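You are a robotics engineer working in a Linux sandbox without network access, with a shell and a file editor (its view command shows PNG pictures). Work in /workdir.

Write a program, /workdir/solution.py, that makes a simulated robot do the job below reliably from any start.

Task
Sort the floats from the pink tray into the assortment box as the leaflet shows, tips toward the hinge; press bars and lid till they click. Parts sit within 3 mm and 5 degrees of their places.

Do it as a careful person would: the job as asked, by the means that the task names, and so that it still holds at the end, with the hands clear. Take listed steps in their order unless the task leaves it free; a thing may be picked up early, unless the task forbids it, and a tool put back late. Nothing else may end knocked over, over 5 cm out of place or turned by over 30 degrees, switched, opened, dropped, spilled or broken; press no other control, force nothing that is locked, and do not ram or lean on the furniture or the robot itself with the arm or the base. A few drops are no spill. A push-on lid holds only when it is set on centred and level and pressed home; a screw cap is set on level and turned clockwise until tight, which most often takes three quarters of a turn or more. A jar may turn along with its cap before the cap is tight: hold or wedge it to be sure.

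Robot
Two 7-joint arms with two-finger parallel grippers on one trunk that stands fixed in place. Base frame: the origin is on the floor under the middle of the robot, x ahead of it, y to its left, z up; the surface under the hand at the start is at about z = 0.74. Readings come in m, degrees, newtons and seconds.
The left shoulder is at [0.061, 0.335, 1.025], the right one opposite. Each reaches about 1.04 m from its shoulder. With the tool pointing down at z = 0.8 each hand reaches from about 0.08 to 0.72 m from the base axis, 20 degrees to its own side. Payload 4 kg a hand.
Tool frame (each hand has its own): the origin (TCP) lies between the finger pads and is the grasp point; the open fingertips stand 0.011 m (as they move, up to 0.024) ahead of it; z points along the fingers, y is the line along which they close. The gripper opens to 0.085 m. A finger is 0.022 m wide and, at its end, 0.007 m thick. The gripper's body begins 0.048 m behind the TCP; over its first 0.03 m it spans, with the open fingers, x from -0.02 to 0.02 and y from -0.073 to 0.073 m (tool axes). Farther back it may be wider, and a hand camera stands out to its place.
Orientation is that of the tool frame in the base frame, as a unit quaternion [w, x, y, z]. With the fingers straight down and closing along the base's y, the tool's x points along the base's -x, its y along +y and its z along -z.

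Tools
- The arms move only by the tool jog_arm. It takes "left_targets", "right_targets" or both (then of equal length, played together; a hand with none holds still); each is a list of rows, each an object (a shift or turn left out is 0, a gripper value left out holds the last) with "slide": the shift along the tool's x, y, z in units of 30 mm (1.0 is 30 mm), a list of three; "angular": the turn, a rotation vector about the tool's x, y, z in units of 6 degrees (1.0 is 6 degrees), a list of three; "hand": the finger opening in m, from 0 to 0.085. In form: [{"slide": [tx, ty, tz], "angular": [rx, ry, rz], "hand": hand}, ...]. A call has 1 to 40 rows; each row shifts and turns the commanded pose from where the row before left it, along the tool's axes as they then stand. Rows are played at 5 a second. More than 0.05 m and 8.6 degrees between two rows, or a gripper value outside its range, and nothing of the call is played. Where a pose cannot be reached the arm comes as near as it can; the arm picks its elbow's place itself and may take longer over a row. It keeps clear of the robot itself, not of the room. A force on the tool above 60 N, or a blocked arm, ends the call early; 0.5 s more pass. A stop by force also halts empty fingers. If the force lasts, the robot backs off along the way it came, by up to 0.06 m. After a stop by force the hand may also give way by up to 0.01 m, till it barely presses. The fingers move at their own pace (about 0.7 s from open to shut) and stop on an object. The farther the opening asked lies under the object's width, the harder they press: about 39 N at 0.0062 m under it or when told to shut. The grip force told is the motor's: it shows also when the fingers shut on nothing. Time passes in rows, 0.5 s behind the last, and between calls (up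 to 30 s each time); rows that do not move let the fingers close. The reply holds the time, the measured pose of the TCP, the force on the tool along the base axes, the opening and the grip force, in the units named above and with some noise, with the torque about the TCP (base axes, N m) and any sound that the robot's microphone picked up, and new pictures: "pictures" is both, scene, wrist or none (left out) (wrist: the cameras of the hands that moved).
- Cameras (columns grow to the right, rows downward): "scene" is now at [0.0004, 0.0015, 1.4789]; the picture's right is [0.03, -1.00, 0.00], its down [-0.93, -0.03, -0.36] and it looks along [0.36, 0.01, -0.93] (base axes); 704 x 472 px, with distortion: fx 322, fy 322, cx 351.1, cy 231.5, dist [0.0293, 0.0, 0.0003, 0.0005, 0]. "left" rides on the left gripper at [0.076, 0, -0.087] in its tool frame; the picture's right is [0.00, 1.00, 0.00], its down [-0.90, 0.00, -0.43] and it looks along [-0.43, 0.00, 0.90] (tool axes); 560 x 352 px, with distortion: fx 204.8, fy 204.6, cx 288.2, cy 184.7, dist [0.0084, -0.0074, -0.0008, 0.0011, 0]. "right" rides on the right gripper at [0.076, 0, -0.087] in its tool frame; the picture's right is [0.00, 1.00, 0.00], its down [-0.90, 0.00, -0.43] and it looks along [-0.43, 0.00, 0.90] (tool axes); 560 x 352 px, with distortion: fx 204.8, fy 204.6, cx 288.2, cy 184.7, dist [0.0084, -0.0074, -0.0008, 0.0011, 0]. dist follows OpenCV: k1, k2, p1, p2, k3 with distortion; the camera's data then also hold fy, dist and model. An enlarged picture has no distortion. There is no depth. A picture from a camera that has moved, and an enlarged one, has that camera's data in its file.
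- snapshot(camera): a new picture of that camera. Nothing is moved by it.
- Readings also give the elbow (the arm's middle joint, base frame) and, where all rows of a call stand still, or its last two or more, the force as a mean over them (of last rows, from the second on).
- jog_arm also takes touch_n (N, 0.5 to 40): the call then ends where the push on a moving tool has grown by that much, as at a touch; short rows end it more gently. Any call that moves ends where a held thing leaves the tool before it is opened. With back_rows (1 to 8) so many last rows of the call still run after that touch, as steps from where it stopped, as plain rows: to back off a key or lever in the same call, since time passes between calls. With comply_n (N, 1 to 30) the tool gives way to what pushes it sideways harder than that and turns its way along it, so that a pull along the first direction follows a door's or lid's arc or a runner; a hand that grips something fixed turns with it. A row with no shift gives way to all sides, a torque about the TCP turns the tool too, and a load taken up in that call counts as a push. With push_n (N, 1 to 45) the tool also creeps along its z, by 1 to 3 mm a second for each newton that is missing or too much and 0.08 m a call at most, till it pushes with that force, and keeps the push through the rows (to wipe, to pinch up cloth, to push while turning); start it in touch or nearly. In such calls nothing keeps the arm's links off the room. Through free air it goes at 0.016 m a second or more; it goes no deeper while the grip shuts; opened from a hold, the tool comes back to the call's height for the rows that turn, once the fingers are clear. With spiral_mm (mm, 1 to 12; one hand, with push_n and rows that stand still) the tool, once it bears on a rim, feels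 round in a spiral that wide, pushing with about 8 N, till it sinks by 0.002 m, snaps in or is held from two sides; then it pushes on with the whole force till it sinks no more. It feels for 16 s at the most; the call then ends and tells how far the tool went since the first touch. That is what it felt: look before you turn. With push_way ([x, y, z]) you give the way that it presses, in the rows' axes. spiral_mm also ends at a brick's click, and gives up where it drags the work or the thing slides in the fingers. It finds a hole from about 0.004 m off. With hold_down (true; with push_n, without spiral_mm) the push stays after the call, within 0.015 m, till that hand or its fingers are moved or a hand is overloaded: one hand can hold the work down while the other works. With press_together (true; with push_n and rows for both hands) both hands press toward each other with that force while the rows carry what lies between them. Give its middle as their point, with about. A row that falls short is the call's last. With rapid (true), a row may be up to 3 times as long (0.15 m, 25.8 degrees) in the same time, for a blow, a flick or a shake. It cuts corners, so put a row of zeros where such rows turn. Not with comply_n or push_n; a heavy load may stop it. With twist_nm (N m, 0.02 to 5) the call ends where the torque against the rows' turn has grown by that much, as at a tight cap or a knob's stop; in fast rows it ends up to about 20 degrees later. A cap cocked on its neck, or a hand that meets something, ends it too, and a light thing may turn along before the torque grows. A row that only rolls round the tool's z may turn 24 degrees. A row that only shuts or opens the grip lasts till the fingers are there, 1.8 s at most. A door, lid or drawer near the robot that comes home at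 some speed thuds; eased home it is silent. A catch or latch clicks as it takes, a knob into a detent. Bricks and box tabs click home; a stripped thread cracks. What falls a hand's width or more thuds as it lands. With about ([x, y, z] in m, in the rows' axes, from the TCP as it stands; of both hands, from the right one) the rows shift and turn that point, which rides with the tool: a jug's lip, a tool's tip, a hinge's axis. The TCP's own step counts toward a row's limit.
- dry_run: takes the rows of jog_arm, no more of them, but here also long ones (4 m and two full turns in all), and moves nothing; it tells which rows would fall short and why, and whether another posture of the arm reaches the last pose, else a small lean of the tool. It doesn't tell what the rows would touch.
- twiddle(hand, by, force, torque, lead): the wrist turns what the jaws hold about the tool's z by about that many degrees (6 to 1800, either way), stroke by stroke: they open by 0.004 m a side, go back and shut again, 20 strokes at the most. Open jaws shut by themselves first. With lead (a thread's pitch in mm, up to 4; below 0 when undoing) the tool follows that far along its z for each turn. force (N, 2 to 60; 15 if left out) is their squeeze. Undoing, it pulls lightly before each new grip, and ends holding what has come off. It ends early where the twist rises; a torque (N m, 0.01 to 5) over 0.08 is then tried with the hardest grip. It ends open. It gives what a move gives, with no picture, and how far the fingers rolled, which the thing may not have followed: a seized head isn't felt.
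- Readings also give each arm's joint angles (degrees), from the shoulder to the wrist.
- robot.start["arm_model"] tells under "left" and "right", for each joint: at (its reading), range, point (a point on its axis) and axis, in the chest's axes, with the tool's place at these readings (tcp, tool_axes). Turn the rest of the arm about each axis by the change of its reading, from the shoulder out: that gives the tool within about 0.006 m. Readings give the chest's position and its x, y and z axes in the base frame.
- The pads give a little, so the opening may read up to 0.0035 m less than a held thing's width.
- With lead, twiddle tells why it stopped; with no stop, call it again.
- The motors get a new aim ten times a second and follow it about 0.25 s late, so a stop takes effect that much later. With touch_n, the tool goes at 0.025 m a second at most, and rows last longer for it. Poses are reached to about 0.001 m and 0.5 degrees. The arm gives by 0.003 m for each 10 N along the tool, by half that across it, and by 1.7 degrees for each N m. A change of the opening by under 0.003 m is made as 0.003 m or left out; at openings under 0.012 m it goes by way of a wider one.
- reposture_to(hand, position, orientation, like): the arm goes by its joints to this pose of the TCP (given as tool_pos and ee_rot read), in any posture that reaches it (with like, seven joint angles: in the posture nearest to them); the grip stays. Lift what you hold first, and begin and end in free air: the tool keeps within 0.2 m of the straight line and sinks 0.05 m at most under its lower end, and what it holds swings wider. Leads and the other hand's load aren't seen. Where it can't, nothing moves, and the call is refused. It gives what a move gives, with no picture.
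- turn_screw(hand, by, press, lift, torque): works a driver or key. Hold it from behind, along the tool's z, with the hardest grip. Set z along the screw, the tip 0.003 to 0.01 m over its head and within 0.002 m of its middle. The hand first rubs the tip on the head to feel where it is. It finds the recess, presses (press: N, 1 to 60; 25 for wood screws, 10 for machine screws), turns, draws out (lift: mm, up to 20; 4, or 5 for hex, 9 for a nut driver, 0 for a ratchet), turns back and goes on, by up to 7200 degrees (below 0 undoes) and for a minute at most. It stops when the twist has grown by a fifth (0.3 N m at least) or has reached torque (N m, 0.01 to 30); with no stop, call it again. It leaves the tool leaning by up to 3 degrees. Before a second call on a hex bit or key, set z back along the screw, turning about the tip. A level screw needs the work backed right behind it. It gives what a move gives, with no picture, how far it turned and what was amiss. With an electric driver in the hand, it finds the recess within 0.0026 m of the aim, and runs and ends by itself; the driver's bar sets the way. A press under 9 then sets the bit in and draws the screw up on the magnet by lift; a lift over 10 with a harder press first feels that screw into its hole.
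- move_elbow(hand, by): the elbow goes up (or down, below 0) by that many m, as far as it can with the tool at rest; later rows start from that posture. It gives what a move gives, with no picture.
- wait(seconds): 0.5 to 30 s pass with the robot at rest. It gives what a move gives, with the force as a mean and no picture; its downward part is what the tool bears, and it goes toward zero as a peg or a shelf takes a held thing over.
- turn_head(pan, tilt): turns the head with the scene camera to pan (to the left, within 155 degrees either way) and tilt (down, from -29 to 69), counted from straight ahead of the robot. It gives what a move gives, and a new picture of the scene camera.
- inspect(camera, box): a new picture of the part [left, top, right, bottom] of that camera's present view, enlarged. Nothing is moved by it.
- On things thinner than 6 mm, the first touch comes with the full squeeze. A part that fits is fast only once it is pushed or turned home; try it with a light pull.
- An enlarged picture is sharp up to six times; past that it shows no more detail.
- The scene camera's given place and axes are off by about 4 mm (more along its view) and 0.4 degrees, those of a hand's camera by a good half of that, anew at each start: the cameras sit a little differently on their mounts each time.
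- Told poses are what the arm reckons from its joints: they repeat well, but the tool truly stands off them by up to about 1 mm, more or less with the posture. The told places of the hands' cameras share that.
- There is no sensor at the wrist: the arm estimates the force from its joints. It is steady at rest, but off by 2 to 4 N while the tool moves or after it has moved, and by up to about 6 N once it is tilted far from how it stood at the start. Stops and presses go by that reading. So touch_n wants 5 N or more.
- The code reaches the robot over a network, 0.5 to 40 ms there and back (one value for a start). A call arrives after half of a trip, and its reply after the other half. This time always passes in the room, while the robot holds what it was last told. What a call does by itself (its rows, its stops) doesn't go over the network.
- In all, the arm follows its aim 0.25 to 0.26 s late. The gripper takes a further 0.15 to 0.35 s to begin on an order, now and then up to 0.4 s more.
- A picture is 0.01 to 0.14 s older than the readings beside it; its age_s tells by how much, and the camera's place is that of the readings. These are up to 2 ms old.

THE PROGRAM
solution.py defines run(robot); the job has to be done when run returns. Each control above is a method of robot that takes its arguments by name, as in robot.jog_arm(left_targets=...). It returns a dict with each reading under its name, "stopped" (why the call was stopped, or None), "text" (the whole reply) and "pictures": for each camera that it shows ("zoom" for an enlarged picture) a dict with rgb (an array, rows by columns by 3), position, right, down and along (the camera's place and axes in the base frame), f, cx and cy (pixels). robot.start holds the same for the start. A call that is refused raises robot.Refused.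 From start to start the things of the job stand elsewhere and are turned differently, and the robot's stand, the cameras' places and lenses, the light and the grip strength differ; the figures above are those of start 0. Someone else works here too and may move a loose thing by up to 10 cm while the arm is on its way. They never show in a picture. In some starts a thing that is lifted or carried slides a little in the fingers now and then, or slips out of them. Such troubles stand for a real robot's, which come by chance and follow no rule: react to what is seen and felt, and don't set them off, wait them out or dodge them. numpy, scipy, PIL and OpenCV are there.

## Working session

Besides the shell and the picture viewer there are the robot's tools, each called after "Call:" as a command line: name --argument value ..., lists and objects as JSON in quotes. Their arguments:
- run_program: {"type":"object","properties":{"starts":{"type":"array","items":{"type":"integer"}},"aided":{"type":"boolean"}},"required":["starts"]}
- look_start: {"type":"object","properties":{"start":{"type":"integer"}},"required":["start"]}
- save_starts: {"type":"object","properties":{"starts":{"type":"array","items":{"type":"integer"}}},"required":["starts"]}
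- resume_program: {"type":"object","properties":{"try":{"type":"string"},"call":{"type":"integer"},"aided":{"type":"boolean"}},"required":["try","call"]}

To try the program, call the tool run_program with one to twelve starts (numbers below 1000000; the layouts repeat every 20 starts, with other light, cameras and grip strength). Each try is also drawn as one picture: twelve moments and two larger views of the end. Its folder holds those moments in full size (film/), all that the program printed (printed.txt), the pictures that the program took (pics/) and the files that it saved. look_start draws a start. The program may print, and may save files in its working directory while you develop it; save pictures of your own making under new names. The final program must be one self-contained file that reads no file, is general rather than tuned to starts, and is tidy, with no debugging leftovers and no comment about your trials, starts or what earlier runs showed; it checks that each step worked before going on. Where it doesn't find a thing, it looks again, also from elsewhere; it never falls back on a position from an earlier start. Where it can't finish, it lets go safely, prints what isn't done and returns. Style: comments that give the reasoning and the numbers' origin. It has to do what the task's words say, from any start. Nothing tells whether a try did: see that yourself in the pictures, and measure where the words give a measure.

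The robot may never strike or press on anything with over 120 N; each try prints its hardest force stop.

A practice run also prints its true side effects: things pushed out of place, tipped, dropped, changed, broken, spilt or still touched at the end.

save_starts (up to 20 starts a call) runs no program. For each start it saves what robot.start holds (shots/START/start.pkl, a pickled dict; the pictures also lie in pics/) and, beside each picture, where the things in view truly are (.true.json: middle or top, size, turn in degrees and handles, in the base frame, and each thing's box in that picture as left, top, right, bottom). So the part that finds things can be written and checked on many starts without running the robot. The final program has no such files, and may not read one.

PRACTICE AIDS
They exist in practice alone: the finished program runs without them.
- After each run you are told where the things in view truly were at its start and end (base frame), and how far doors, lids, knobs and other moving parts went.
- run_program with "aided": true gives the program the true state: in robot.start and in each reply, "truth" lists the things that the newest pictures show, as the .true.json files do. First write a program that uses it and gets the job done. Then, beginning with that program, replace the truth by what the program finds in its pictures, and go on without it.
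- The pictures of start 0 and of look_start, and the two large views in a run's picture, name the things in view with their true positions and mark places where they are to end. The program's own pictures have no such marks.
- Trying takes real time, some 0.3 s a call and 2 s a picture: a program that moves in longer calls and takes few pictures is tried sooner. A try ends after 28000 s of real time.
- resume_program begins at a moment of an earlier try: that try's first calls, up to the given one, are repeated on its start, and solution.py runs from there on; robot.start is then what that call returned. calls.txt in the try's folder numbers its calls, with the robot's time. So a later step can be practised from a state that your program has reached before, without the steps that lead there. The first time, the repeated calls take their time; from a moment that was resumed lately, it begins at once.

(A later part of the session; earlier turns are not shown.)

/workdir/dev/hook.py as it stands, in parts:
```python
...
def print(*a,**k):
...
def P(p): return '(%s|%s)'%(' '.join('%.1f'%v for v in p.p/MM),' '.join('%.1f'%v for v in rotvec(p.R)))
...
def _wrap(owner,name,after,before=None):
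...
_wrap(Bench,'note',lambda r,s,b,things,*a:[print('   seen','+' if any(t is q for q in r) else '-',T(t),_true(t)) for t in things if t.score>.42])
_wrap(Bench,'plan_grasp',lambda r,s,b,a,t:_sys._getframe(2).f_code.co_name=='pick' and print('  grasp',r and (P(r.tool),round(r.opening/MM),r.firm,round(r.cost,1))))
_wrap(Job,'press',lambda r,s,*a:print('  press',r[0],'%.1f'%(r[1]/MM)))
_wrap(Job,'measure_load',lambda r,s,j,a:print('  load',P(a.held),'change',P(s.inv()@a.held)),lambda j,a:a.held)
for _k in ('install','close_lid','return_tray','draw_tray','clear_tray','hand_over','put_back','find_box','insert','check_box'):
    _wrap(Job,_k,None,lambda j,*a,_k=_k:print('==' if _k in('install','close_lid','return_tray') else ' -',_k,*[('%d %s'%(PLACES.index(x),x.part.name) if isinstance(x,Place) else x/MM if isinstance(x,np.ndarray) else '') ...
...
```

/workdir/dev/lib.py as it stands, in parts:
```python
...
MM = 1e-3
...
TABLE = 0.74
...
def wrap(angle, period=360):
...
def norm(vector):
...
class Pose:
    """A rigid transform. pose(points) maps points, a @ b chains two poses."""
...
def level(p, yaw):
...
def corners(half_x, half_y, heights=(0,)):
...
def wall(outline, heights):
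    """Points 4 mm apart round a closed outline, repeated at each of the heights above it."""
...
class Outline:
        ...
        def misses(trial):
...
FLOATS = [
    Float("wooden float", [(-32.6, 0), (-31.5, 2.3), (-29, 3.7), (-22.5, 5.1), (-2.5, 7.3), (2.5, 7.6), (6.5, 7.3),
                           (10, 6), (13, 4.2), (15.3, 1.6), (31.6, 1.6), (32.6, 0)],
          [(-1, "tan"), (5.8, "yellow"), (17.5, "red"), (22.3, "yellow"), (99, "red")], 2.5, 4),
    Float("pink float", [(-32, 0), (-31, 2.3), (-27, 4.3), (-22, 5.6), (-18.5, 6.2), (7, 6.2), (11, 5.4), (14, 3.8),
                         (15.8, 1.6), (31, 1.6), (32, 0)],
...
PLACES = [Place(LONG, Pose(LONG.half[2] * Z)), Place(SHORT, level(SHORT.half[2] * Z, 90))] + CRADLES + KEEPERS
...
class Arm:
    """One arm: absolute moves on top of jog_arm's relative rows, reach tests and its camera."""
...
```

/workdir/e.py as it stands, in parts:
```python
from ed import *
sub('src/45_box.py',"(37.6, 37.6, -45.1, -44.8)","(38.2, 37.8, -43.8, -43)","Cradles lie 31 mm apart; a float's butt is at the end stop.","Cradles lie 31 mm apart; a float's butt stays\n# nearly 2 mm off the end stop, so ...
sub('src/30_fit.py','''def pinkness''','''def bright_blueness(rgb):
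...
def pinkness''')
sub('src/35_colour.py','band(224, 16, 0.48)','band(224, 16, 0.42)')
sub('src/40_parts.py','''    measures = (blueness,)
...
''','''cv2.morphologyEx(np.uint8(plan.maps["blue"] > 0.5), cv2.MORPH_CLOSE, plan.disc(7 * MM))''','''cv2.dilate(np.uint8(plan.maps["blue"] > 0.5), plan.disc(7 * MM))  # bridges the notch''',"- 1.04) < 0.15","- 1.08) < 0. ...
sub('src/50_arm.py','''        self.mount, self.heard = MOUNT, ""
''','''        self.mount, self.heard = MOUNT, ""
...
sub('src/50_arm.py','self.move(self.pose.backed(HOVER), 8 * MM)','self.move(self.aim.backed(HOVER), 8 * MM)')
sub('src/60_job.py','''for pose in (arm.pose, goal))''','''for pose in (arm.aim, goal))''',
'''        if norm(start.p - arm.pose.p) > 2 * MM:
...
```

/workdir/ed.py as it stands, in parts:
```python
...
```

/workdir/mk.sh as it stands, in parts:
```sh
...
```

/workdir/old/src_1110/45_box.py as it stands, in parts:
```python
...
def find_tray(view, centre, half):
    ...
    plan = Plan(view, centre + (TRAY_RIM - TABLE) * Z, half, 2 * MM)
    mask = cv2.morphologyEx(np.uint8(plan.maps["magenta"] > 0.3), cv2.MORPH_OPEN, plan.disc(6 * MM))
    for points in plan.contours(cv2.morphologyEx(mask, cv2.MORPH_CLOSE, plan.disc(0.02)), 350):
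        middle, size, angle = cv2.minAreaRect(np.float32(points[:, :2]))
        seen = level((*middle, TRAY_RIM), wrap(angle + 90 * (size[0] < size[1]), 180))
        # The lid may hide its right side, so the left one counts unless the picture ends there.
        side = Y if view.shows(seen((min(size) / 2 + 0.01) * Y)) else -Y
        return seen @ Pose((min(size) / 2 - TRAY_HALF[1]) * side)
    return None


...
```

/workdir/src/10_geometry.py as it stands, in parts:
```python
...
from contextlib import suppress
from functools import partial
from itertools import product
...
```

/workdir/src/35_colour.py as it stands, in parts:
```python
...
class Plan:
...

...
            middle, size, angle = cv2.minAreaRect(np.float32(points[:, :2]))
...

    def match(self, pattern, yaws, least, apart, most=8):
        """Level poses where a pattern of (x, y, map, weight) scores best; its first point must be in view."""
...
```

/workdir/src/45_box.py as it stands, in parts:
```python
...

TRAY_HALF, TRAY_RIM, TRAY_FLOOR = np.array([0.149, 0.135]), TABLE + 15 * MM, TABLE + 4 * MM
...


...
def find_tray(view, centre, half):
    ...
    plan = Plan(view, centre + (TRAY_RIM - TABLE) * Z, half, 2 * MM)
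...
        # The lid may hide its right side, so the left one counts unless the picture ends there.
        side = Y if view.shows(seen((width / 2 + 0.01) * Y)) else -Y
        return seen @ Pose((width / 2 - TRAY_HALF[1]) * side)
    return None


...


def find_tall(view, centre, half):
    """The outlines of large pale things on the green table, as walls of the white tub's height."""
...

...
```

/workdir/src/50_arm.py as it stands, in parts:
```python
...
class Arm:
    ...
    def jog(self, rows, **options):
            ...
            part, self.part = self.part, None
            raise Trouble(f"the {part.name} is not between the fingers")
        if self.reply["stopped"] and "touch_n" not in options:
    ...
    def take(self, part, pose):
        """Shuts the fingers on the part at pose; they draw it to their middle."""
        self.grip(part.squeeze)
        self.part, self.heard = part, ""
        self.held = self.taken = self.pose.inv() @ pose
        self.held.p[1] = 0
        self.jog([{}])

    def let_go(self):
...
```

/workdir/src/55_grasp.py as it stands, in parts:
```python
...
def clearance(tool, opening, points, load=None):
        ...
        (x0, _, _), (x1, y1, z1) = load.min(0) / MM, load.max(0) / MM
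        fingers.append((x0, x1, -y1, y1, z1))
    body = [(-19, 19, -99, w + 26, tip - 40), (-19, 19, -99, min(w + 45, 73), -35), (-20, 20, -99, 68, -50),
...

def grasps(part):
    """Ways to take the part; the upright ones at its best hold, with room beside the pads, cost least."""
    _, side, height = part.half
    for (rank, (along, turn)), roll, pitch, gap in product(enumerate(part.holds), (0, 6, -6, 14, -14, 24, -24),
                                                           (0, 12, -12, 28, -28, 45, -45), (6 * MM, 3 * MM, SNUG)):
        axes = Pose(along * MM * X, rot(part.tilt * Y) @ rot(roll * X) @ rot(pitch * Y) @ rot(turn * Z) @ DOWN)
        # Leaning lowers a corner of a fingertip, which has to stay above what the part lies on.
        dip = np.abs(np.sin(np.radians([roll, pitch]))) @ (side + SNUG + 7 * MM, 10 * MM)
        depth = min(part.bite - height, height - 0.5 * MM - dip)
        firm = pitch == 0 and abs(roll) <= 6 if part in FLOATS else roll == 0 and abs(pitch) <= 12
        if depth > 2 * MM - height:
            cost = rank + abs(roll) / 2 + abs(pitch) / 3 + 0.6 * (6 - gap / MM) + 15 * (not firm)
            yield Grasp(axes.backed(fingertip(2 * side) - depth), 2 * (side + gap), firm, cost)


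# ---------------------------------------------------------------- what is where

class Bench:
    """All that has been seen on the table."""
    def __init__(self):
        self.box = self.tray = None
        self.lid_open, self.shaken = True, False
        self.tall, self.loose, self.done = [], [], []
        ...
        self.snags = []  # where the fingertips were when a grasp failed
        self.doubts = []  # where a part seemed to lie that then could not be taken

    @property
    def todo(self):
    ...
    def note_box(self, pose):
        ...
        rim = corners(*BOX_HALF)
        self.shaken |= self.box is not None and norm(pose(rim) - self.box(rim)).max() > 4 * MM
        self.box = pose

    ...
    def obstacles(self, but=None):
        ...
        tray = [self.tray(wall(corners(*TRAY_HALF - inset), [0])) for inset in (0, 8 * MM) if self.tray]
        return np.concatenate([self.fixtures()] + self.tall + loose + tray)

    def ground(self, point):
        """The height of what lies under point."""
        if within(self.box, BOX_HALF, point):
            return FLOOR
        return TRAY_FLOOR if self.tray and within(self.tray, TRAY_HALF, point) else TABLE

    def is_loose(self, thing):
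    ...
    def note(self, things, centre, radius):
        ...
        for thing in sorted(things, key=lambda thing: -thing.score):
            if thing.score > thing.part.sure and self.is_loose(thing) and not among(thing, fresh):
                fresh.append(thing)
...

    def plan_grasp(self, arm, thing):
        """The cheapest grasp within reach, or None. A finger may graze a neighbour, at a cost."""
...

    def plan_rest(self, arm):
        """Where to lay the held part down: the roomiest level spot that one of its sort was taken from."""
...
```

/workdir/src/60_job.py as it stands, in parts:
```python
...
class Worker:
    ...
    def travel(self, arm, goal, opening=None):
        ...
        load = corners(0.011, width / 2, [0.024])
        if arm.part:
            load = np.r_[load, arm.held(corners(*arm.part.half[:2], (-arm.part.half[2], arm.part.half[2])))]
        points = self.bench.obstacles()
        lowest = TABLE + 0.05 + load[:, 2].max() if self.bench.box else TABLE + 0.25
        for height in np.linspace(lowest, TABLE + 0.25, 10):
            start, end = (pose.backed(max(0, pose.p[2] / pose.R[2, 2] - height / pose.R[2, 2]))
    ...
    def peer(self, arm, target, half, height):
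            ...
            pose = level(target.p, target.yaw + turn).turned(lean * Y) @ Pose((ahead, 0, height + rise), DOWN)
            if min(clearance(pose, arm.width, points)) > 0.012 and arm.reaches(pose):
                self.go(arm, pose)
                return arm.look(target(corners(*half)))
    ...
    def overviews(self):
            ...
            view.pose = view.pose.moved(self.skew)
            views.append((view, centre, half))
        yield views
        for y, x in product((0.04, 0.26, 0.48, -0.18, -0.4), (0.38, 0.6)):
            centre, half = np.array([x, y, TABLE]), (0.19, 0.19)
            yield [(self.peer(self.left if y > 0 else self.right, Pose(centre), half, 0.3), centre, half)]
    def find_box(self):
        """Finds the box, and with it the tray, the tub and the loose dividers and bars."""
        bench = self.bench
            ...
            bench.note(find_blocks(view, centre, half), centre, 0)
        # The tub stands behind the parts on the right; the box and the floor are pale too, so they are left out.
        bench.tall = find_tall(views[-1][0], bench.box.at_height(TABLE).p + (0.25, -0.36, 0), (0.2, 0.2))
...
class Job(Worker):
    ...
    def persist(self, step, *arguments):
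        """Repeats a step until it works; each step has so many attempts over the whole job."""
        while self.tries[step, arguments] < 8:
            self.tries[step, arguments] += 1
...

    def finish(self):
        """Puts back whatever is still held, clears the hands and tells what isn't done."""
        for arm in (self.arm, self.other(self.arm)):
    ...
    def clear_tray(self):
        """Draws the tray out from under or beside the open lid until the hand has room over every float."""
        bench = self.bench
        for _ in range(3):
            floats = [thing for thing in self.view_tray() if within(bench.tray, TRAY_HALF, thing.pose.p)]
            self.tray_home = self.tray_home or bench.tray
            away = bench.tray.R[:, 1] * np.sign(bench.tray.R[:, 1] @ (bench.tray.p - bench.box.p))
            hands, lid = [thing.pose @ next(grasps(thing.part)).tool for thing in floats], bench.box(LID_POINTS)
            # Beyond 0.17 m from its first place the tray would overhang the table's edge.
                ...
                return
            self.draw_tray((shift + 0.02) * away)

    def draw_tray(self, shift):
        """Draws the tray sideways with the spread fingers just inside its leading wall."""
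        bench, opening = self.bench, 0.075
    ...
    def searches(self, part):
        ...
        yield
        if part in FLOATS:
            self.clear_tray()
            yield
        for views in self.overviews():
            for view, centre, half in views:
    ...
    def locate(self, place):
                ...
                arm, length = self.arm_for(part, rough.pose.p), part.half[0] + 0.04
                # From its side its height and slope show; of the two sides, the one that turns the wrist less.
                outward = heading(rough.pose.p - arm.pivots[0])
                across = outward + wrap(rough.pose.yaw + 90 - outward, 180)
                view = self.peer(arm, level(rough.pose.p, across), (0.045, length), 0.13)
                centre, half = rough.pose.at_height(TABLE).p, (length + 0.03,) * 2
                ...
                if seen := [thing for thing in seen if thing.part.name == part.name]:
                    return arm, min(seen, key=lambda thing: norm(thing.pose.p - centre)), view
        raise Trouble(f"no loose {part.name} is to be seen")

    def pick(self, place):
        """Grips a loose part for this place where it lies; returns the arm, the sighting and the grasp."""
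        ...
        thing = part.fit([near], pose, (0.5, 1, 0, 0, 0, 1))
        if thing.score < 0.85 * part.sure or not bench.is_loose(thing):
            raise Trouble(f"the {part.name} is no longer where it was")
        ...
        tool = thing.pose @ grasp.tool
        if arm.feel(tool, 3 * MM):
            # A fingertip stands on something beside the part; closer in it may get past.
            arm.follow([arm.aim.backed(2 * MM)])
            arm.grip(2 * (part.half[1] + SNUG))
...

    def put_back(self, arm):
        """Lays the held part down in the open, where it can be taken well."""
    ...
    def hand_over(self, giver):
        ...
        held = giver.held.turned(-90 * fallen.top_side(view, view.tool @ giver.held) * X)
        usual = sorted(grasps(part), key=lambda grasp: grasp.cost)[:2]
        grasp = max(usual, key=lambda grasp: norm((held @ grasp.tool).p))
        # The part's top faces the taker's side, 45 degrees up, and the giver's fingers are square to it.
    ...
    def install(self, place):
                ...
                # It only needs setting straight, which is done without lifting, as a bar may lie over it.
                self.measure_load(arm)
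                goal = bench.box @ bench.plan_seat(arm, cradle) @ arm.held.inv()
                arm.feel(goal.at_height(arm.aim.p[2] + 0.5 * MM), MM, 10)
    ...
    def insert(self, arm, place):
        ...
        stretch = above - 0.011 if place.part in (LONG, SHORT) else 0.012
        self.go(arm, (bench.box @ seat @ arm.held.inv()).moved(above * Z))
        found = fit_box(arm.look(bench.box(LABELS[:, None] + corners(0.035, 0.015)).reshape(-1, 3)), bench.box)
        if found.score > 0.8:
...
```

```bash
cd /workdir && python3 - <<'E'
from ed import *
sub('src/45_box.py',
'''def find_tall(view, centre, half):''',
'''def find_board(view, centre, half):
    """The pose of the top of the wooden board that the dividers and bars come on, or None."""
    plan = Plan(view, centre + (BOARD_TOP - TABLE) * Z, half, 2 * MM)
    return next((pose for pose, size in plan.rectangles("tan") if norm(size / 2 - BOARD_HALF) < 0.012), None)


def find_tall(view, centre, half):''',
"""    mask = cv2.morphologyEx(np.uint8(plan.maps["magenta"] > 0.3), cv2.MORPH_OPEN, plan.disc(6 * MM))
    for points in plan.contours(cv2.morphologyEx(mask, cv2.MORPH_CLOSE, plan.disc(0.02)), 350):
        middle, size, angle = cv2.minAreaRect(np.float32(points[:, :2]))
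        seen = level((*middle, TRAY_RIM), wrap(angle + 90 * (size[0] < size[1]), 180))
""","""    for seen, (_, width) in plan.rectangles("magenta"):
""",
"seen((min(size) / 2 + 0.01) * Y)","seen((width / 2 + 0.01) * Y)",
"Pose((min(size) / 2 - TRAY_HALF[1]) * side)","Pose((width / 2 - TRAY_HALF[1]) * side)",
"TABLE + 15 * MM, TABLE + 4 * MM\n","TABLE + 15 * MM, TABLE + 4 * MM\nBOARD_HALF, BOARD_TOP = np.array([0.12, 0.095]), TABLE + 8 * MM\n")
sub('src/35_colour.py',
'''    def match(self''',
'''    def rectangles(self, colour):
        """Pose (x along the longer side) and size of the rectangle round each large patch of a colour."""
        mask = cv2.morphologyEx(np.uint8(self.maps[colour] > 0.3), cv2.MORPH_OPEN, self.disc(6 * MM))
        for points in self.contours(cv2.morphologyEx(mask, cv2.MORPH_CLOSE, self.disc(0.03)), 0.7 / self.cell):
            middle, size, angle = cv2.minAreaRect(np.float32(points[:, :2]))
            yield level((*middle, self.origin[2]), wrap(angle + 90 * (size[0] < size[1]), 180)), np.sort(size)[::-1]

    def match(self''')
E
./mk.sh dev/hook.py; cd dev; cat > t1.py <<'E'
from u import *
ims=[]
for r in sorted(glob.glob('/workdir/runs/02[36]*'),key=num):
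    fs=sorted(glob.glob(r+'/v*_scene.pkl'))
    for f in (fs[2:3]+fs[-1:] if len(fs)>3 else fs[2:3]):
        v=load(f); plan=Plan(v,np.array([.49,-.3,BOARD_TOP]),(.3,.29),2*MM)
        d=[t['centre'] for t in v.truth or [] if 'long div' in t['name']]
        print(f[14:-10],[(P(p),(s/MM).round()) for p,s in plan.rectangles('tan') if p.p[1]>-.4],d)
E
python3 t1.py | sed 's/array//g' | head -40
```

```text
026_start0/v005 [('(413.0 -174.0 748.0|0.0 0.0 0.0)', ([250., 200.])), ('(489.0 -301.0 748.0|0.0 0.0 0.0)', ([598., 578.]))] [[0.422, -0.095, 0.761]]
026_start1/v005 [('(521.8 -226.2 748.0|0.0 0.0 1.1)', ([255., 203.])), ('(489.0 -301.0 748.0|0.0 0.0 0.0)', ([598., 578.]))] [[0.518, -0.147, 0.761]]
023_start1/v005 [('(521.4 -226.1 748.0|0.0 0.0 1.2)', ([254., 202.])), ('(489.0 -301.0 748.0|0.0 0.0 0.0)', ([598., 578.]))] [[0.518, -0.147, 0.761]]
023_start1/v228 [('(520.6 -226.2 748.0|0.0 0.0 0.8)', ([253., 202.])), ('(489.0 -301.0 748.0|0.0 0.0 0.0)', ([598., 578.]))] [[0.569, -0.079, 0.772]]
026_start2/v005 [('(470.5 -171.4 748.0|0.0 0.0 0.6)', ([253., 201.])), ('(489.0 -301.0 748.0|0.0 0.0 0.0)', ([598., 578.]))] [[0.472, -0.095, 0.761]]
026_start2/v121 [('(470.5 -171.4 748.0|0.0 0.0 0.6)', ([253., 201.])), ('(489.0 -301.0 748.0|0.0 0.0 0.0)', ([598., 578.]))] [[0.474, 0.112, 0.756]]
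026_start4/v005 [('(521.0 -218.0 748.0|0.0 0.0 0.0)', ([254., 204.])), ('(489.0 -301.0 748.0|0.0 0.0 0.0)', ([598., 578.]))] [[0.522, -0.145, 0.761]]
023_start4/v005 [('(521.0 -218.0 748.0|0.0 0.0 0.0)', ([254., 204.])), ('(489.0 -301.0 748.0|0.0 0.0 0.0)', ([598., 578.]))] [[0.522, -0.145, 0.761]]
023_start4/v098 [('(521.0 -217.0 748.0|0.0 0.0 0.0)', ([254., 202.])), ('(489.0 -301.0 748.0|0.0 0.0 0.0)', ([598., 578.]))] [[0.485, 0.014, 0.756]]
023_start5/v005 [('(464.0 -225.0 748.0|0.0 0.0 0.0)', ([248., 198.])), ('(460.0 -301.0 748.0|0.0 0.0 -90.0)', ([578., 540.]))] [[0.472, -0.145, 0.761]]
023_start5/v117 [('(464.0 -225.0 748.0|0.0 0.0 0.0)', ([248., 198.])), ('(460.0 -301.0 748.0|0.0 0.0 -90.0)', ([578., 540.]))] [[0.437, 0.048, 0.756]]
026_start6/v005 [('(424.0 -225.0 748.0|0.0 0.0 0.0)', ([252., 202.])), ('(438.0 -301.0 748.0|0.0 0.0 -90.0)', ([578., 496.]))] [[0.422, -0.145, 0.761]]
026_start6/v234 [('(424.0 -225.0 748.0|0.0 0.0 0.0)', ([252., 202.])), ('(438.0 -301.0 748.0|0.0 0.0 -90.0)', ([578., 496.]))] [[0.446, 0.016, 0.756]]
023_start6/v005 [('(424.0 -225.0 748.0|0.0 0.0 0.0)', ([252., 202.])), ('(438.0 -301.0 748.0|0.0 0.0 -90.0)', ([578., 496.]))] [[0.422, -0.145, 0.761]]
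026_start7/v005 [('(521.0 -227.0 748.0|0.0 0.0 0.0)', ([254., 202.])), ('(489.0 -301.0 748.0|0.0 0.0 0.0)', ([598., 578.]))] [[0.522, -0.145, 0.761]]
026_start7/v268 [('(520.3 -226.2 748.0|0.0 0.0 0.6)', ([255., 203.])), ('(489.0 -301.0 748.0|0.0 0.0 0.0)', ([598., 578.]))] [[0.507, 0.032, 0.756]]
023_start8/v005 [('(474.0 -270.0 748.0|0.0 0.0 0.0)', ([252., 200.])), ('(245.3 -301.0 748.0|0.0 0.0 89.7)', ([579., 111.]))] [[0.472, -0.195, 0.761]]
023_start9/v005 [('(512.2 -211.9 748.0|0.0 0.0 0.6)', ([253., 202.])), ('(489.0 -301.0 748.0|0.0 0.0 0.0)', ([598., 578.]))] [[0.521, -0.14, 0.761]]
026_start11/v006 [('(367.0 -166.0 748.0|0.0 0.0 0.0)', ([250., 200.])), ('(489.0 -301.0 748.0|0.0 0.0 0.0)', ([598., 578.]))] [[0.372, -0.095, 0.761]]
026_start11/v067 [('(367.0 -166.0 748.0|0.0 0.0 0.0)', ([250., 200.])), ('(489.0 -301.0 748.0|0.0 0.0 0.0)', ([598., 578.]))] [[0.326, 0.075, 0.756]]
023_start12/v005 [('(472.0 -272.0 748.0|0.0 0.0 0.0)', ([252., 200.])), ('(245.0 -301.0 748.0|0.0 0.0 -90.0)', ([578., 110.]))] [[0.472, -0.195, 0.761]]
026_start13/v005 [('(523.0 -217.0 748.0|0.0 0.0 0.0)', ([250., 198.])), ('(489.0 -301.0 748.0|0.0 0.0 0.0)', ([598., 578.]))] [[0.522, -0.145, 0.761]]
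023_start13/v005 [('(523.0 -217.0 748.0|0.0 0.0 0.0)', ([250., 198.])), ('(489.0 -301.0 748.0|0.0 0.0 0.0)', ([598., 578.]))] [[0.522, -0.145, 0.761]]
026_start15/v005 [('(516.0 -271.0 748.0|0.0 0.0 0.0)', ([252., 202.])), ('(268.3 -301.0 748.0|0.0 0.0 89.5)', ([579., 156.]))] [[0.522, -0.195, 0.761]]
023_start16/v005 [('(479.0 -206.0 748.0|0.0 0.0 0.0)', ([254., 200.])), ('(489.0 -301.0 748.0|0.0 0.0 0.0)', ([598., 578.]))] [[0.472, -0.145, 0.761]]
026_start16/v005 [('(479.0 -206.0 748.0|0.0 0.0 0.0)', ([254., 200.])), ('(489.0 -301.0 748.0|0.0 0.0 0.0)', ([598., 578.]))] [[0.472, -0.145, 0.761]]
023_start17/v005 [('(476.1 -231.9 748.0|0.0 0.0 0.7)', ([254., 219.])), ('(489.0 -301.0 748.0|0.0 0.0 0.0)', ([598., 578.]))] [[0.472, -0.145, 0.761]]
023_start17/v127 [('(477.0 -225.0 748.0|0.0 0.0 0.0)', ([254., 202.])), ('(489.0 -301.0 748.0|0.0 0.0 0.0)', ([598., 578.]))] [[0.456, 0.048, 0.756]]
026_start19/v005 [('(478.8 -218.5 748.0|0.0 0.0 -3.0)', ([257., 204.])), ('(467.0 -301.0 748.0|0.0 0.0 -90.0)', ([578., 554.]))] [[0.476, -0.138, 0.761]]
026_start19/v185 [('(478.8 -218.6 748.0|0.0 0.0 -2.9)', ([257., 204.])), ('(467.0 -301.0 748.0|0.0 0.0 -90.0)', ([578., 554.]))] [[0.47, 0.029, 0.756]]
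026_start23/v005 [('(422.0 -169.0 748.0|0.0 0.0 0.0)', ([252., 202.])), ('(489.0 -301.0 748.0|0.0 0.0 0.0)', ([598., 578.]))] [[0.422, -0.095, 0.761]]
023_start23/v005 [('(422.0 -169.0 748.0|0.0 0.0 0.0)', ([252., 202.])), ('(489.0 -301.0 748.0|0.0 0.0 0.0)', ([598., 578.]))] [[0.422, -0.095, 0.761]]
023_start30/v005 [('(461.0 -272.0 748.0|0.0 0.0 0.0)', ([246., 200.])), ('(241.0 -301.0 748.0|0.0 0.0 -90.0)', ([578., 102.]))] [[0.472, -0.195, 0.761]]
```

```bash
cd /workdir && python3 - <<'E'
from ed import *
sub('src/45_box.py',"np.array([0.12, 0.095]), TABLE","np.array([0.125, 0.1]), TABLE","BOARD_HALF) < 0.012","BOARD_HALF) < 7 * MM")
sub('src/50_arm.py',
'''        """Shuts the fingers on the part at pose; they draw it to their middle."""
        self.grip(part.squeeze)
        self.part, self.heard = part, ""
        self.held = self.taken = self.pose.inv() @ pose
        self.held.p[1] = 0
        self.jog([{}])
''','''        """Shuts the fingers on the part at pose; they draw it to their middle. Their gap tells that it is that part."""
        self.grip(part.squeeze)
        self.jog([{}])
        if not max(part.squeeze + MM, 2 * part.half[1] - 4 * MM) < self.width < 2 * part.half[1] + 5 * MM:
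            raise Trouble(f"the fingers have not caught the {part.name}")
        self.part, self.heard = part, ""
        self.held = self.taken = self.pose.inv() @ pose
        self.held.p[1] = 0
''',
'raise Trouble(f"the {part.name} is not between the fingers")','raise Trouble(f"the {part.name} has slipped from the fingers")')
sub('src/50_arm.py','''they draw it to their middle. Their gap tells that it is that part.''','''they draw it to their middle, and their gap must fit it.''')
sub('src/55_grasp.py',
"        self.box = self.tray = None\n","        self.box = self.tray = self.board = None\n",
"""        self.doubts = []  # where a part seemed to lie that then could not be taken
""","""        self.doubts = []  # where a part seemed to lie that then could not be taken
        self.misses = Counter()  # how often each kind was searched for in vain
""",
"""        self.shaken |= self.box is not None and norm(pose(rim) - self.box(rim)).max() > 4 * MM
""","""        if any(place in CRADLES for place in self.done):
            self.shaken |= norm(pose(rim) - self.box(rim)).max() > 4 * MM
""",
"""        return np.concatenate([self.fixtures()] + self.tall + loose + tray)
""","""        board = [self.board(wall(corners(*BOARD_HALF), [0]))] if self.board else []
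        return np.concatenate([self.fixtures()] + self.tall + loose + tray + board)
""",
"""        if within(self.box, BOX_HALF, point):
            return FLOOR
        return TRAY_FLOOR if self.tray and within(self.tray, TRAY_HALF, point) else TABLE
""","""        floors = (self.box, BOX_HALF, FLOOR), (self.tray, TRAY_HALF, TRAY_FLOOR), (self.board, BOARD_HALF, BOARD_TOP)
        return next((z for frame, half, z in floors if frame and within(frame, half, point)), TABLE)

    def sure(self, part):
        \"\"\"The score from which a sighting counts. It is lowered when the whole table showed no better one.\"\"\"
        return part.sure * (1 - 0.08 * min(self.misses[part.name], 3))
""",
"thing.score > thing.part.sure and","thing.score > self.sure(thing.part) and")
cut('src/55_grasp.py',"    def plan_grasp","    def plan_rest",'''    def plan_grasp(self, arm, thing, shift=0 * X, limit=60):
        """The cheapest grasp within reach that costs less than limit, or None. Grazing a neighbour costs."""
        pose, points, cheapest = thing.pose.moved(shift), self.obstacles(but=thing), None
        points = points[norm(points - pose.p) < 0.2 + thing.part.half[0] / 2]
        for grasp in grasps(thing.part):
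            if grasp.cost >= limit:
                break
            tool, swept = pose @ grasp.tool, corners(0.011, grasp.opening / 2, [fingertip(grasp.opening)])
            fingers, body = clearance(tool, grasp.opening, points, swept)
            failed = sum(norm(tool(fingertip(0) * Z) - snag) < 0.01 for snag in self.snags)
            cost = grasp.cost + 8 * max(0, 1 - fingers / MM) + 15 * failed
            if cost < limit and fingers > -3 * MM and body > 4 * MM and arm.reaches(tool, tool.backed(HOVER)):
                cheapest, limit = grasp._replace(cost=cost), cost
        return cheapest

    def plan_drag(self, arm, thing):
        """Where to set the shut fingertips on a hemmed-in part, and the least shift that frees it; or None."""
        part, pose, points = thing.part, thing.pose, self.obstacles(but=thing)
        heights = pose(part.surface)[:, 2]
        beside = points[(points[:, 2] > heights.min()) & (points[:, 2] < heights.max() + 0.012)]

        def met(shift):
            return np.all(np.abs(pose.moved(shift).inv()(beside)[:, :2]) < part.half[:2] - 3 * MM, axis=1).sum()

        for distance, turn in product((0.012, 0.025, 0.05, 0.08, 0.11, 0.15), (90, -90, 0, 180, 5, -5, 175, -175)):
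            shift = distance * rot((pose.yaw + turn) * Z)[:, 0]
            way = np.linspace(0 * X, shift, 25)
            # The tray stands close to the table's front edge.
            overhangs = (pose.p + shift)[0] < min(pose.p[0], (self.tray or self.box).p[0] - TRAY_HALF[0] + 0.015)
            if overhangs or max(map(met, way)) > met(0 * X) + 1 or not self.plan_grasp(arm, thing, shift, 20):
                continue
            spots = (0,) if abs(turn) == 90 else (0, 0.4, -0.4, 0.8, -0.8)
            for lean, along, spin in product((0, 15, -15, 30, -30), spots, (90, -90, 0, 180)):
                tool = pointing_at(level(pose(part.half * (along, 0, 1)), pose.yaw).turned(lean * X).turned(spin * Z))
                if (all(min(clearance(tool.moved(step + 7 * MM * Z), 0, points)) > MM for step in way[::6])
                        and arm.reaches(tool.backed(HOVER), tool.moved(shift))):
                    return tool, shift
        return None

''')
cut('src/55_grasp.py',"def grasps(part):","# ---------------------------------------------------------------- what is where",'''@cache
def grasps(part):
    """Ways to take the part, cheapest first: the upright ones at its best hold, with room beside the pads."""
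    (_, side, height), found = part.half, []
    for (rank, (along, turn)), roll, pitch, gap in product(enumerate(part.holds), (0, 6, -6, 14, -14, 24, -24),
                                                           (0, 12, -12, 28, -28, 45, -45), (6 * MM, 3 * MM, SNUG)):
        axes = Pose(along * MM * X, rot(part.tilt * Y) @ rot(roll * X) @ rot(pitch * Y) @ rot(turn * Z) @ DOWN)
        # Leaning lowers a corner of a fingertip, which has to stay above what the part lies on.
        dip = np.abs(np.sin(np.radians([roll, pitch]))) @ (side + SNUG + 7 * MM, 10 * MM)
        depth = min(part.bite - height, height - 0.5 * MM - dip)
        firm = pitch == 0 and abs(roll) <= 6 if part in FLOATS else roll == 0 and abs(pitch) <= 12
        if depth > 2 * MM - height:
            cost = rank + abs(roll) / 2 + abs(pitch) / 3 + 0.6 * (6 - gap / MM) + 15 * (not firm)
            found.append(Grasp(axes.backed(fingertip(2 * side) - depth), 2 * (side + gap), firm, cost))
    return sorted(found, key=lambda grasp: grasp.cost)


''')
sub('src/10_geometry.py',"from functools import partial","from functools import cache, partial")
sub('src/55_grasp.py',
"        fingers.append((x0, x1, -y1, y1, z1))","        fingers.append((x0, x1, -99, max(y1, w + 7.5), z1))")
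sub('src/60_job.py',
"""            if min(clearance(pose, arm.width, points)) > 0.012 and arm.reaches(pose):
""","""            sight = np.linspace((pose @ MOUNT).p, target.p, 30)[:-5, None]
            hidden = any(norm(tall - sight).min() < 0.02 for tall in self.bench.tall) and not rise
            if not hidden and min(clearance(pose, arm.width, points)) > 0.012 and arm.reaches(pose):
""",
"""            views.append((view, centre, half))
        yield views
""","""            views.append((view, centre, half))
        self.bench.board = find_board(*views[-1]) or self.bench.board
        yield views
""",
"""        # The tub stands behind""","""        bench.board = find_board(*views[-1])
        # The tub stands behind""",
'"""Finds the box, and with it the tray, the tub and','"""Finds the box, and with it the tray, the board, the tub and',
"next(grasps(thing.part)).tool","grasps(thing.part)[0].tool",
"""        usual = sorted(grasps(part), key=lambda grasp: grasp.cost)[:2]
        grasp = max(usual, key""","""        grasp = max(grasps(part)[:2], key""",
"while self.tries[step, arguments] < 8:","while self.tries[step, arguments] < 10:",
"""                if arm.part:
                    self.put_back(arm)
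                self.park(arm)
            except (Trouble, self.robot.Refused) as trouble:
""","""                self.persist(self.retire, arm)
            except Trouble as trouble:
""",
'''    def finish(self):
        """Puts back whatever is still held, clears the hands and tells what isn't done."""''',
'''    def retire(self, arm):
        if arm.part:
            self.put_back(arm)
        self.park(arm)

    def finish(self):
        """Puts back whatever is still held, clears the hands and tells what isn't done."""''',
"""                # From its side its height and slope show; of the two sides, the one that turns the wrist less.
""","""                # From its side its height and slope show; first from the side that turns the wrist less.
""",
"""outward, 180)
""","""outward, 180) + 180 * doubts(rough)
""",
"""thing.pose.p - centre)), view
        raise Trouble(f"no loose""","""thing.pose.p - centre)), view
                bench.doubts.append(rough.pose.p)
        bench.misses[part.name] += 1
        raise Trouble(f"no loose""",
"""            if part in FLOATS:
                self.clear_tray()
            raise Trouble(f"there is no room to take the {part.name}")
""","""            if not (part in FLOATS and bench.ground(thing.pose.p) == TRAY_FLOOR and self.clear_tray()):
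                self.drag(arm, thing)
            raise Trouble(f"there was no room to take the {part.name}")
""",
"0.85 * part.sure or","0.85 * bench.sure(part) or",
"""        if arm.feel(tool, 3 * MM):
            # A fingertip stands on something beside the part; closer in it may get past.
""","""        if arm.feel(tool, 3 * MM) or not grasp.firm:
            # A fingertip that stands on something beside the part may get past closer in,
            # and leaning pads that shut in one go would flick the part away.
""",
'''    def put_back(self, arm):''','''    def drag(self, arm, thing):
        """Draws a hemmed-in part into the open. The fingertips cling to it better than what it lies on."""
        if plan := self.bench.plan_drag(arm, thing):
            tool, shift = plan
            self.go(arm, tool.backed(HOVER), 0)
            if arm.feel(tool.backed(-5 * MM)) and arm.pose.p[2] < tool.p[2] + 6 * MM:
                arm.follow(arm.line(arm.aim, arm.aim.moved(shift), 4 * MM), push_n=6, comply_n=15)
                arm.rebase()
            arm.move(arm.aim.backed(HOVER), 8 * MM)
            self.bench.note([thing._replace(pose=thing.pose.moved(shift))], thing.pose.p, 0.01)

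    def put_back(self, arm):''',
'''until the hand has room over every float."""
        bench = self.bench
        for _ in range(3):''','''until the hand has room over every float.

        Returns whether it had to.
        """
        bench = self.bench
        for draws in range(3):''',
"""                return
            self.draw_tray((shift + 0.02) * away)
""","""                break
            self.draw_tray((shift + 0.02) * away)
        return draws > 0
""")
cut('src/60_job.py',"""        self.go(arm, (bench.box @ seat @ arm.held.inv()).moved(above * Z))
        found = fit_box""","        self.measure_load(arm)\n        goal = bench.box @ seat",
"""        for last in (False, True):
            self.go(arm, (bench.box @ seat @ arm.held.inv()).moved(above * Z))
            # Box and load are measured from this one spot, so that the errors of arm and camera cancel.
            # Little of the labels shows from here, which serves only if the box is about where it was.
            found = fit_box(arm.look(bench.box(LABELS[:, None] + corners(0.035, 0.015)).reshape(-1, 3)), bench.box)
            if found.score > 0.3 and norm(found.pose(LABELS) - bench.box(LABELS)).max() < 3.5 * MM:
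                bench.box = found.pose
                break
            if not last:
                self.view_box(arm)
        if bench.shaken:
            self.put_back(arm)
            raise Trouble("the box has been moved")
""")
E
./mk.sh dev/hook.py; awk 'length>120' src/*.py; python3 --version; cat dev/nofloat.py
```

```text
Python 3.13.15

PLACES[:]=PLACES[:3]+KEEPERS
```

```bash
cd /workdir && cat > dev/drop.py <<'E'

_follow=Arm.follow; _rng=[None]; _drops=Counter()
def _fo(self,poses,opening=None,**o):
    names=[_sys._getframe(k).f_code.co_name for k in (1,2,3)]
    if _rng[0] is None: _rng[0]=np.random.default_rng(int(self.robot.start['pictures']['scene']['rgb'].sum())+_SEED)
    if self.part and names==['travel','go','insert'] and len(poses)>5:
        place=_sys._getframe(3).f_locals['place']; k=PLACES.index(place)
        if _drops[k]<_MOST and _rng[0].random()<_CHANCE(self.part):
            _drops[k]+=1; _J[0].tries[_J[0].install,(place,)]=1
            n=min(int(_rng[0].uniform(_FROM,1.1)*len(poses)),len(poses)-1)
            if n>36: _follow(self,poses[:n-5]); poses=poses[n-5:]; n=5
            part,self.part=self.part,None; way=(poses+[poses[-1]]*3)[:n+3]
            _follow(self,way,[part.squeeze]*n+[self.width+.012]*3)
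            print('FORCED DROP',part.name,_J[0].bench.box.inv()(poses[n].p)/MM)
            raise Trouble('forced drop')
    return _follow(self,poses,opening,**o)
Arm.follow=_fo
_pr=print
def print(*a,**k):
    if str(a[0]).startswith('Trying'): _b.print(*a,file=_log)
    else: _pr(*a)
E
cat > dev/dropdiv.py <<'E'
_SEED,_MOST,_FROM=0,2,0.1; _CHANCE=lambda part:1
PLACES[:]=PLACES[:2]
Job.close_lid=lambda s:setattr(s.bench,"lid_open",False)
Job.return_tray=lambda s:None
E
python3 - <<'E'
from ed import *
sub('dev/hook.py',"'insert','check_box'):","'insert','check_box','drag'):",
"_wrap(Job,'press'","_wrap(Bench,'plan_drag',lambda r,s,*a:print('  dragplan',r and (P(r[0]),r[1]/MM)))\n_wrap(Job,'press'",
"lambda r,s,b,a,t:_sys","lambda r,s,b,a,t,*x:_sys")
E
./mk.sh dev/hook.py dev/drop.py dev/dropdiv.py
```

```text
(no output)
```

Call:
run_program --starts '[11,0,2,8,17]' --aided true

```text
start 11: the program ran to its end; ended at 477 s after 256 calls; force stops 0; side effects: none; picture: runs/027_start11/film.png
truly, at the start (base frame, m): assortment box middle [0.326, 0.073, 0.757], turned -84.0 degrees; big wooden float middle [0.475, 0.281, 0.751], turned -8.0 degrees; big wooden float middle [0.477, 0.391, 0.751], turned 12.0 degrees; big wooden float middle [0.302, 0.284, 0.751], turned -170.0 degrees; big pink float middle [0.475, 0.336, 0.75], turned 169.0 degrees; big pink float middle [0.478, 0.446, 0.75], turned -8.0 degrees; big pink float middle [0.304, 0.339, 0.75], turned 6.0 degrees; big lime float middle [0.392, 0.447, 0.751], turned 176.0 degrees; big lime float middle [0.305, 0.394, 0.751], turned 177.0 degrees; big lime float middle [0.305, 0.449, 0.751], turned -17.0 degrees; big orange float middle [0.389, 0.392, 0.753], turned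 -4.0 degrees; big orange float middle [0.387, 0.283, 0.753], turned -14.0 degrees; big orange float middle [0.404, 0.336, 0.753], turned 40.0 degrees; long divider middle [0.372, -0.095, 0.761], turned 0.0 degrees; short divider middle [0.372, -0.135, 0.761], turned 0.0 degrees; keeper bar middle [0.309, -0.323, 0.746], turned 158.0 degrees
truly, at the end (base frame, m): assortment box middle [0.323, 0.077, 0.757], turned -87.0 degrees; big wooden float middle [0.475, 0.281, 0.751], turned -8.0 degrees; big wooden float middle [0.477, 0.391, 0.751], turned 12.0 degrees; big wooden float middle [0.302, 0.284, 0.751], turned -170.0 degrees; big pink float middle [0.475, 0.336, 0.75], turned 169.0 degrees; big pink float middle [0.478, 0.446, 0.75], turned -8.0 degrees; big pink float middle [0.304, 0.339, 0.75], turned 6.0 degrees; big lime float middle [0.392, 0.447, 0.751], turned 176.0 degrees; big lime float middle [0.305, 0.394, 0.751], turned 177.0 degrees; big lime float middle [0.305, 0.449, 0.751], turned -17.0 degrees; big orange float middle [0.389, 0.392, 0.753], turned -4.0 degrees; big orange float middle [0.387, 0.283, 0.753], turned -14.0 degrees; big orange float middle [0.404, 0.336, 0.753], turned 40.0 degrees; long divider middle [0.297, -0.058, 0.741], turned 3.0 degrees; short divider middle [0.371, -0.139, 0.761], turned 1.0 degrees; keeper bar middle [0.309, -0.323, 0.746], turned 158.0 degrees
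Giving up: a step keeps failing.
Not done: long divider, short divider, lid

start 0: the program ran to its end; ended at 543 s after 314 calls; force stops 0; side effects: none; picture: runs/027_start0/film.png
truly, at the start (base frame, m): assortment box middle [0.377, 0.094, 0.757], turned -88.0 degrees; big wooden float middle [0.523, 0.282, 0.751], turned -7.0 degrees; big wooden float middle [0.523, 0.393, 0.751], turned 13.0 degrees; big wooden float middle [0.351, 0.282, 0.751], turned -169.0 degrees; big pink float middle [0.523, 0.338, 0.75], turned 170.0 degrees; big pink float middle [0.523, 0.447, 0.75], turned -7.0 degrees; big pink float middle [0.351, 0.338, 0.75], turned 7.0 degrees; big lime float middle [0.438, 0.447, 0.751], turned 177.0 degrees; big lime float middle [0.352, 0.392, 0.751], turned 178.0 degrees; big lime float middle [0.35, 0.448, 0.751], turned -16.0 degrees; big orange float middle [0.435, 0.393, 0.753], turned -3.0 degrees; big orange float middle [0.435, 0.283, 0.753], turned -13.0 degrees; big orange float middle [0.435, 0.337, 0.753], turned 14.0 degrees; long divider middle [0.422, -0.095, 0.761], turned 0.0 degrees; short divider middle [0.422, -0.135, 0.761], turned 0.0 degrees; keeper bar middle [0.4, -0.334, 0.746], turned -176.0 degrees
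truly, at the end (base frame, m): assortment box middle [0.391, 0.084, 0.757], turned -82.0 degrees; big wooden float middle [0.523, 0.282, 0.751], turned -7.0 degrees; big wooden float middle [0.523, 0.393, 0.751], turned 13.0 degrees; big wooden float middle [0.351, 0.282, 0.751], turned -169.0 degrees; big pink float middle [0.523, 0.338, 0.75], turned 170.0 degrees; big pink float middle [0.523, 0.447, 0.75], turned -7.0 degrees; big pink float middle [0.351, 0.338, 0.75], turned 7.0 degrees; big lime float middle [0.438, 0.447, 0.751], turned 177.0 degrees; big lime float middle [0.352, 0.392, 0.751], turned 178.0 degrees; big lime float middle [0.35, 0.448, 0.751], turned -16.0 degrees; big orange float middle [0.435, 0.393, 0.753], turned -3.0 degrees; big orange float middle [0.435, 0.283, 0.753], turned -13.0 degrees; big orange float middle [0.435, 0.337, 0.753], turned 14.0 degrees; long divider middle [0.409, -0.093, 0.755], turned -148.0 degrees; short divider middle [0.449, -0.137, 0.761], turned 1.0 degrees; keeper bar middle [0.4, -0.334, 0.746], turned -176.0 degrees
Giving up: a step keeps failing.
Not done: long divider, short divider, lid

start 2: the program ran to its end; ended at 332 s after 198 calls; force stops 0; side effects: set long is still touched; picture: runs/027_start2/film.png
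truly, at the start (base frame, m): assortment box middle [0.472, 0.11, 0.757], turned 9.0 degrees; big wooden float middle [0.573, 0.283, 0.751], turned -7.0 degrees; big wooden float middle [0.573, 0.393, 0.751], turned 13.0 degrees; big wooden float middle [0.4, 0.283, 0.751], turned -169.0 degrees; big pink float middle [0.573, 0.338, 0.75], turned 170.0 degrees; big pink float middle [0.573, 0.448, 0.75], turned -7.0 degrees; big pink float middle [0.401, 0.338, 0.75], turned 7.0 degrees; big lime float middle [0.487, 0.448, 0.751], turned 177.0 degrees; big lime float middle [0.402, 0.393, 0.751], turned 178.0 degrees; big lime float middle [0.4, 0.448, 0.751], turned -16.0 degrees; big orange float middle [0.485, 0.393, 0.753], turned -3.0 degrees; big orange float middle [0.485, 0.283, 0.753], turned -13.0 degrees; big orange float middle [0.485, 0.337, 0.753], turned 14.0 degrees; long divider middle [0.472, -0.095, 0.761], turned 0.0 degrees; short divider middle [0.472, -0.135, 0.761], turned 0.0 degrees; keeper bar middle [0.418, -0.394, 0.746], turned 83.0 degrees
truly, at the end (base frame, m): assortment box middle [0.474, 0.112, 0.757], turned 9.0 degrees; big wooden float middle [0.573, 0.283, 0.751], turned -7.0 degrees; big wooden float middle [0.573, 0.393, 0.751], turned 13.0 degrees; big wooden float middle [0.4, 0.283, 0.751], turned -169.0 degrees; big pink float middle [0.573, 0.338, 0.75], turned 170.0 degrees; big pink float middle [0.573, 0.448, 0.75], turned -7.0 degrees; big pink float middle [0.401, 0.338, 0.75], turned 7.0 degrees; big lime float middle [0.487, 0.448, 0.751], turned 177.0 degrees; big lime float middle [0.402, 0.393, 0.751], turned 178.0 degrees; big lime float middle [0.4, 0.448, 0.751], turned -16.0 degrees; big orange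 float middle [0.485, 0.393, 0.753], turned -3.0 degrees; big orange float middle [0.485, 0.283, 0.753], turned -13.0 degrees; big orange float middle [0.485, 0.337, 0.753], turned 14.0 degrees; long divider middle [0.475, -0.146, 0.847], turned 98.0 degrees; short divider middle [0.472, -0.135, 0.761], turned 0.0 degrees; keeper bar middle [0.418, -0.394, 0.746], turned 83.0 degrees
Giving up: a step keeps failing.
The left hand could not be cleared: a step keeps failing.
Not done: long divider, short divider, lid

start 8: the program ran to its end; ended at 310 s after 167 calls; force stops 0; side effects: set short is still touched; picture: runs/027_start8/film.png
truly, at the start (base frame, m): assortment box middle [0.419, -0.03, 0.757], turned -91.0 degrees; big wooden float middle [0.563, 0.177, 0.751], turned -10.0 degrees; big wooden float middle [0.569, 0.287, 0.751], turned 9.0 degrees; big wooden float middle [0.39, 0.187, 0.751], turned -172.0 degrees; big pink float middle [0.565, 0.232, 0.75], turned 167.0 degrees; big pink float middle [0.572, 0.342, 0.75], turned -10.0 degrees; big pink float middle [0.394, 0.242, 0.75], turned 4.0 degrees; big lime float middle [0.487, 0.347, 0.751], turned 174.0 degrees; big lime float middle [0.398, 0.297, 0.751], turned 174.0 degrees; big lime float middle [0.399, 0.352, 0.751], turned -19.0 degrees; big orange float middle [0.481, 0.292, 0.753], turned -6.0 degrees; big orange float middle [0.475, 0.183, 0.753], turned -16.0 degrees; big orange float middle [0.481, 0.246, 0.753], turned -136.0 degrees; long divider middle [0.472, -0.195, 0.761], turned 0.0 degrees; short divider middle [0.472, -0.235, 0.761], turned 0.0 degrees; keeper bar middle [0.348, -0.262, 0.754], turned -84.0 degrees
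truly, at the end (base frame, m): assortment box middle [0.42, -0.031, 0.757], turned -91.0 degrees; big wooden float middle [0.563, 0.177, 0.751], turned -10.0 degrees; big wooden float middle [0.569, 0.287, 0.751], turned 9.0 degrees; big wooden float middle [0.39, 0.187, 0.751], turned -172.0 degrees; big pink float middle [0.565, 0.232, 0.75], turned 167.0 degrees; big pink float middle [0.572, 0.342, 0.75], turned -10.0 degrees; big pink float middle [0.394, 0.242, 0.75], turned 4.0 degrees; big lime float middle [0.487, 0.347, 0.751], turned 174.0 degrees; big lime float middle [0.398, 0.297, 0.751], turned 174.0 degrees; big lime float middle [0.399, 0.352, 0.751], turned -19.0 degrees; big orange float middle [0.481, 0.292, 0.753], turned -6.0 degrees; big orange float middle [0.475, 0.183, 0.753], turned -16.0 degrees; big orange float middle [0.481, 0.246, 0.753], turned -136.0 degrees; long divider middle [0.42, -0.031, 0.756], turned 89.0 degrees; short divider middle [0.39, 0.535, 1.034], turned 60.0 degrees; keeper bar middle [0.348, -0.262, 0.754], turned -84.0 degrees
Giving up: a step keeps failing.
Not done: short divider, lid

start 17: the program crashed; ended at 203 s after 109 calls; force stops 0; side effects: none; picture: runs/027_start17/film.png
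truly, at the start (base frame, m): assortment box middle [0.451, 0.044, 0.757], turned -87.0 degrees; big wooden float middle [0.573, 0.233, 0.751], turned -7.0 degrees; big wooden float middle [0.573, 0.343, 0.751], turned 13.0 degrees; big wooden float middle [0.4, 0.233, 0.751], turned -169.0 degrees; big pink float middle [0.573, 0.288, 0.75], turned 170.0 degrees; big pink float middle [0.573, 0.398, 0.75], turned -7.0 degrees; big pink float middle [0.401, 0.288, 0.75], turned 7.0 degrees; big lime float middle [0.488, 0.398, 0.751], turned 177.0 degrees; big lime float middle [0.402, 0.343, 0.751], turned 178.0 degrees; big lime float middle [0.4, 0.398, 0.751], turned -16.0 degrees; big orange float middle [0.485, 0.343, 0.753], turned -3.0 degrees; big orange float middle [0.485, 0.233, 0.753], turned -13.0 degrees; big orange float middle [0.485, 0.287, 0.753], turned 14.0 degrees; long divider middle [0.472, -0.145, 0.761], turned 0.0 degrees; short divider middle [0.472, -0.185, 0.761], turned 0.0 degrees; keeper bar middle [0.377, -0.424, 0.746], turned 83.0 degrees
truly, at the end (base frame, m): assortment box middle [0.444, 0.042, 0.757], turned -88.0 degrees; big wooden float middle [0.573, 0.233, 0.751], turned -7.0 degrees; big wooden float middle [0.573, 0.343, 0.751], turned 13.0 degrees; big wooden float middle [0.4, 0.233, 0.751], turned -169.0 degrees; big pink float middle [0.573, 0.288, 0.75], turned 170.0 degrees; big pink float middle [0.573, 0.398, 0.75], turned -7.0 degrees; big pink float middle [0.401, 0.288, 0.75], turned 7.0 degrees; big lime float middle [0.488, 0.398, 0.751], turned 177.0 degrees; big lime float middle [0.402, 0.343, 0.751], turned 178.0 degrees; big lime float middle [0.4, 0.398, 0.751], turned -16.0 degrees; big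 orange float middle [0.485, 0.343, 0.753], turned -3.0 degrees; big orange float middle [0.485, 0.233, 0.753], turned -13.0 degrees; big orange float middle [0.485, 0.287, 0.753], turned 14.0 degrees; long divider middle [0.47, 0.035, 0.762], turned 118.0 degrees; short divider middle [0.472, -0.185, 0.761], turned 0.0 degrees; keeper bar middle [0.377, -0.424, 0.746], turned 83.0 degrees
Traceback (most recent call last):
  File "solution.py", line 1698, in run
    job.work()
    ~~~~~~~~^^
  File "solution.py", line 1277, in work
    self.persist(self.install, self.bench.todo[0])
    ~~~~~~~~~~~~^^^^^^^^^^^^^^^^^^^^^^^^^^^^^^^^^^
  File "solution.py", line 1286, in persist
    return step(*arguments)
  File "solution.py", line 1745, in g
    r=f(*a,**k)
  File "solution.py", line 1510, in install
    arm, thing, grasp = self.pick(place)
                        ~~~~~~~~~^^^^^^^
  File "solution.py", line 1420, in pick
    pose = part.fit([far, near], thing.pose, (2, 2, 5 if part in FLOATS else 2, 0.2, 3, 3)).pose
           ~~~~~~~~^^^^^^^^^^^^^^^^^^^^^^^^^^^^^^^^^^^^^^^^^^^^^^^^^^^^^^^^^^^^^^^^^^^^^^^^
  File "solution.py", line 1745, in g
    r=f(*a,**k)
  File "solution.py", line 399, in fit
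    fits = [fit_outline(views, guess, partial(self.outlines, *style), spread, reaches) for style in self.styles]
            ~~~~~~~~~~~^^^^^^^^^^^^^^^^^^^^^^^^^^^^^^^^^^^^^^^^^^^^^^^^^^^^^^^^^^^^^^^
  File "solution.py", line 231, in fit_outline
    found = [find_edges(view, pose, outline, measure, reach * MM) for outline, measure in pairs]
             ~~~~~~~~~~^^^^^^^^^^^^^^^^^^^^^^^^^^^^^^^^^^^^^^^^^^
  File "solution.py", line 204, in find_edges
    profile = measure(view.at(probes))
                      ~~~~~~~^^^^^^^^
  File "solution.py", line 118, in at
    return cv2.remap(self.rgb, np.clip(pixels, -9, 9999).astype(np.float32), None, cv2.INTER_LINEAR)
           ~~~~~~~~~^^^^^^^^^^^^^^^^^^^^^^^^^^^^^^^^^^^^^^^^^^^^^^^^^^^^^^^^^^^^^^^^^^^^^^^^^^^^^^^^
cv2.error: OpenCV(4.12.0) /io/opencv/modules/imgproc/src/imgwarp.cpp:1703: error: (-215:Assertion failed) !_map1.empty() in function 'remap'
```

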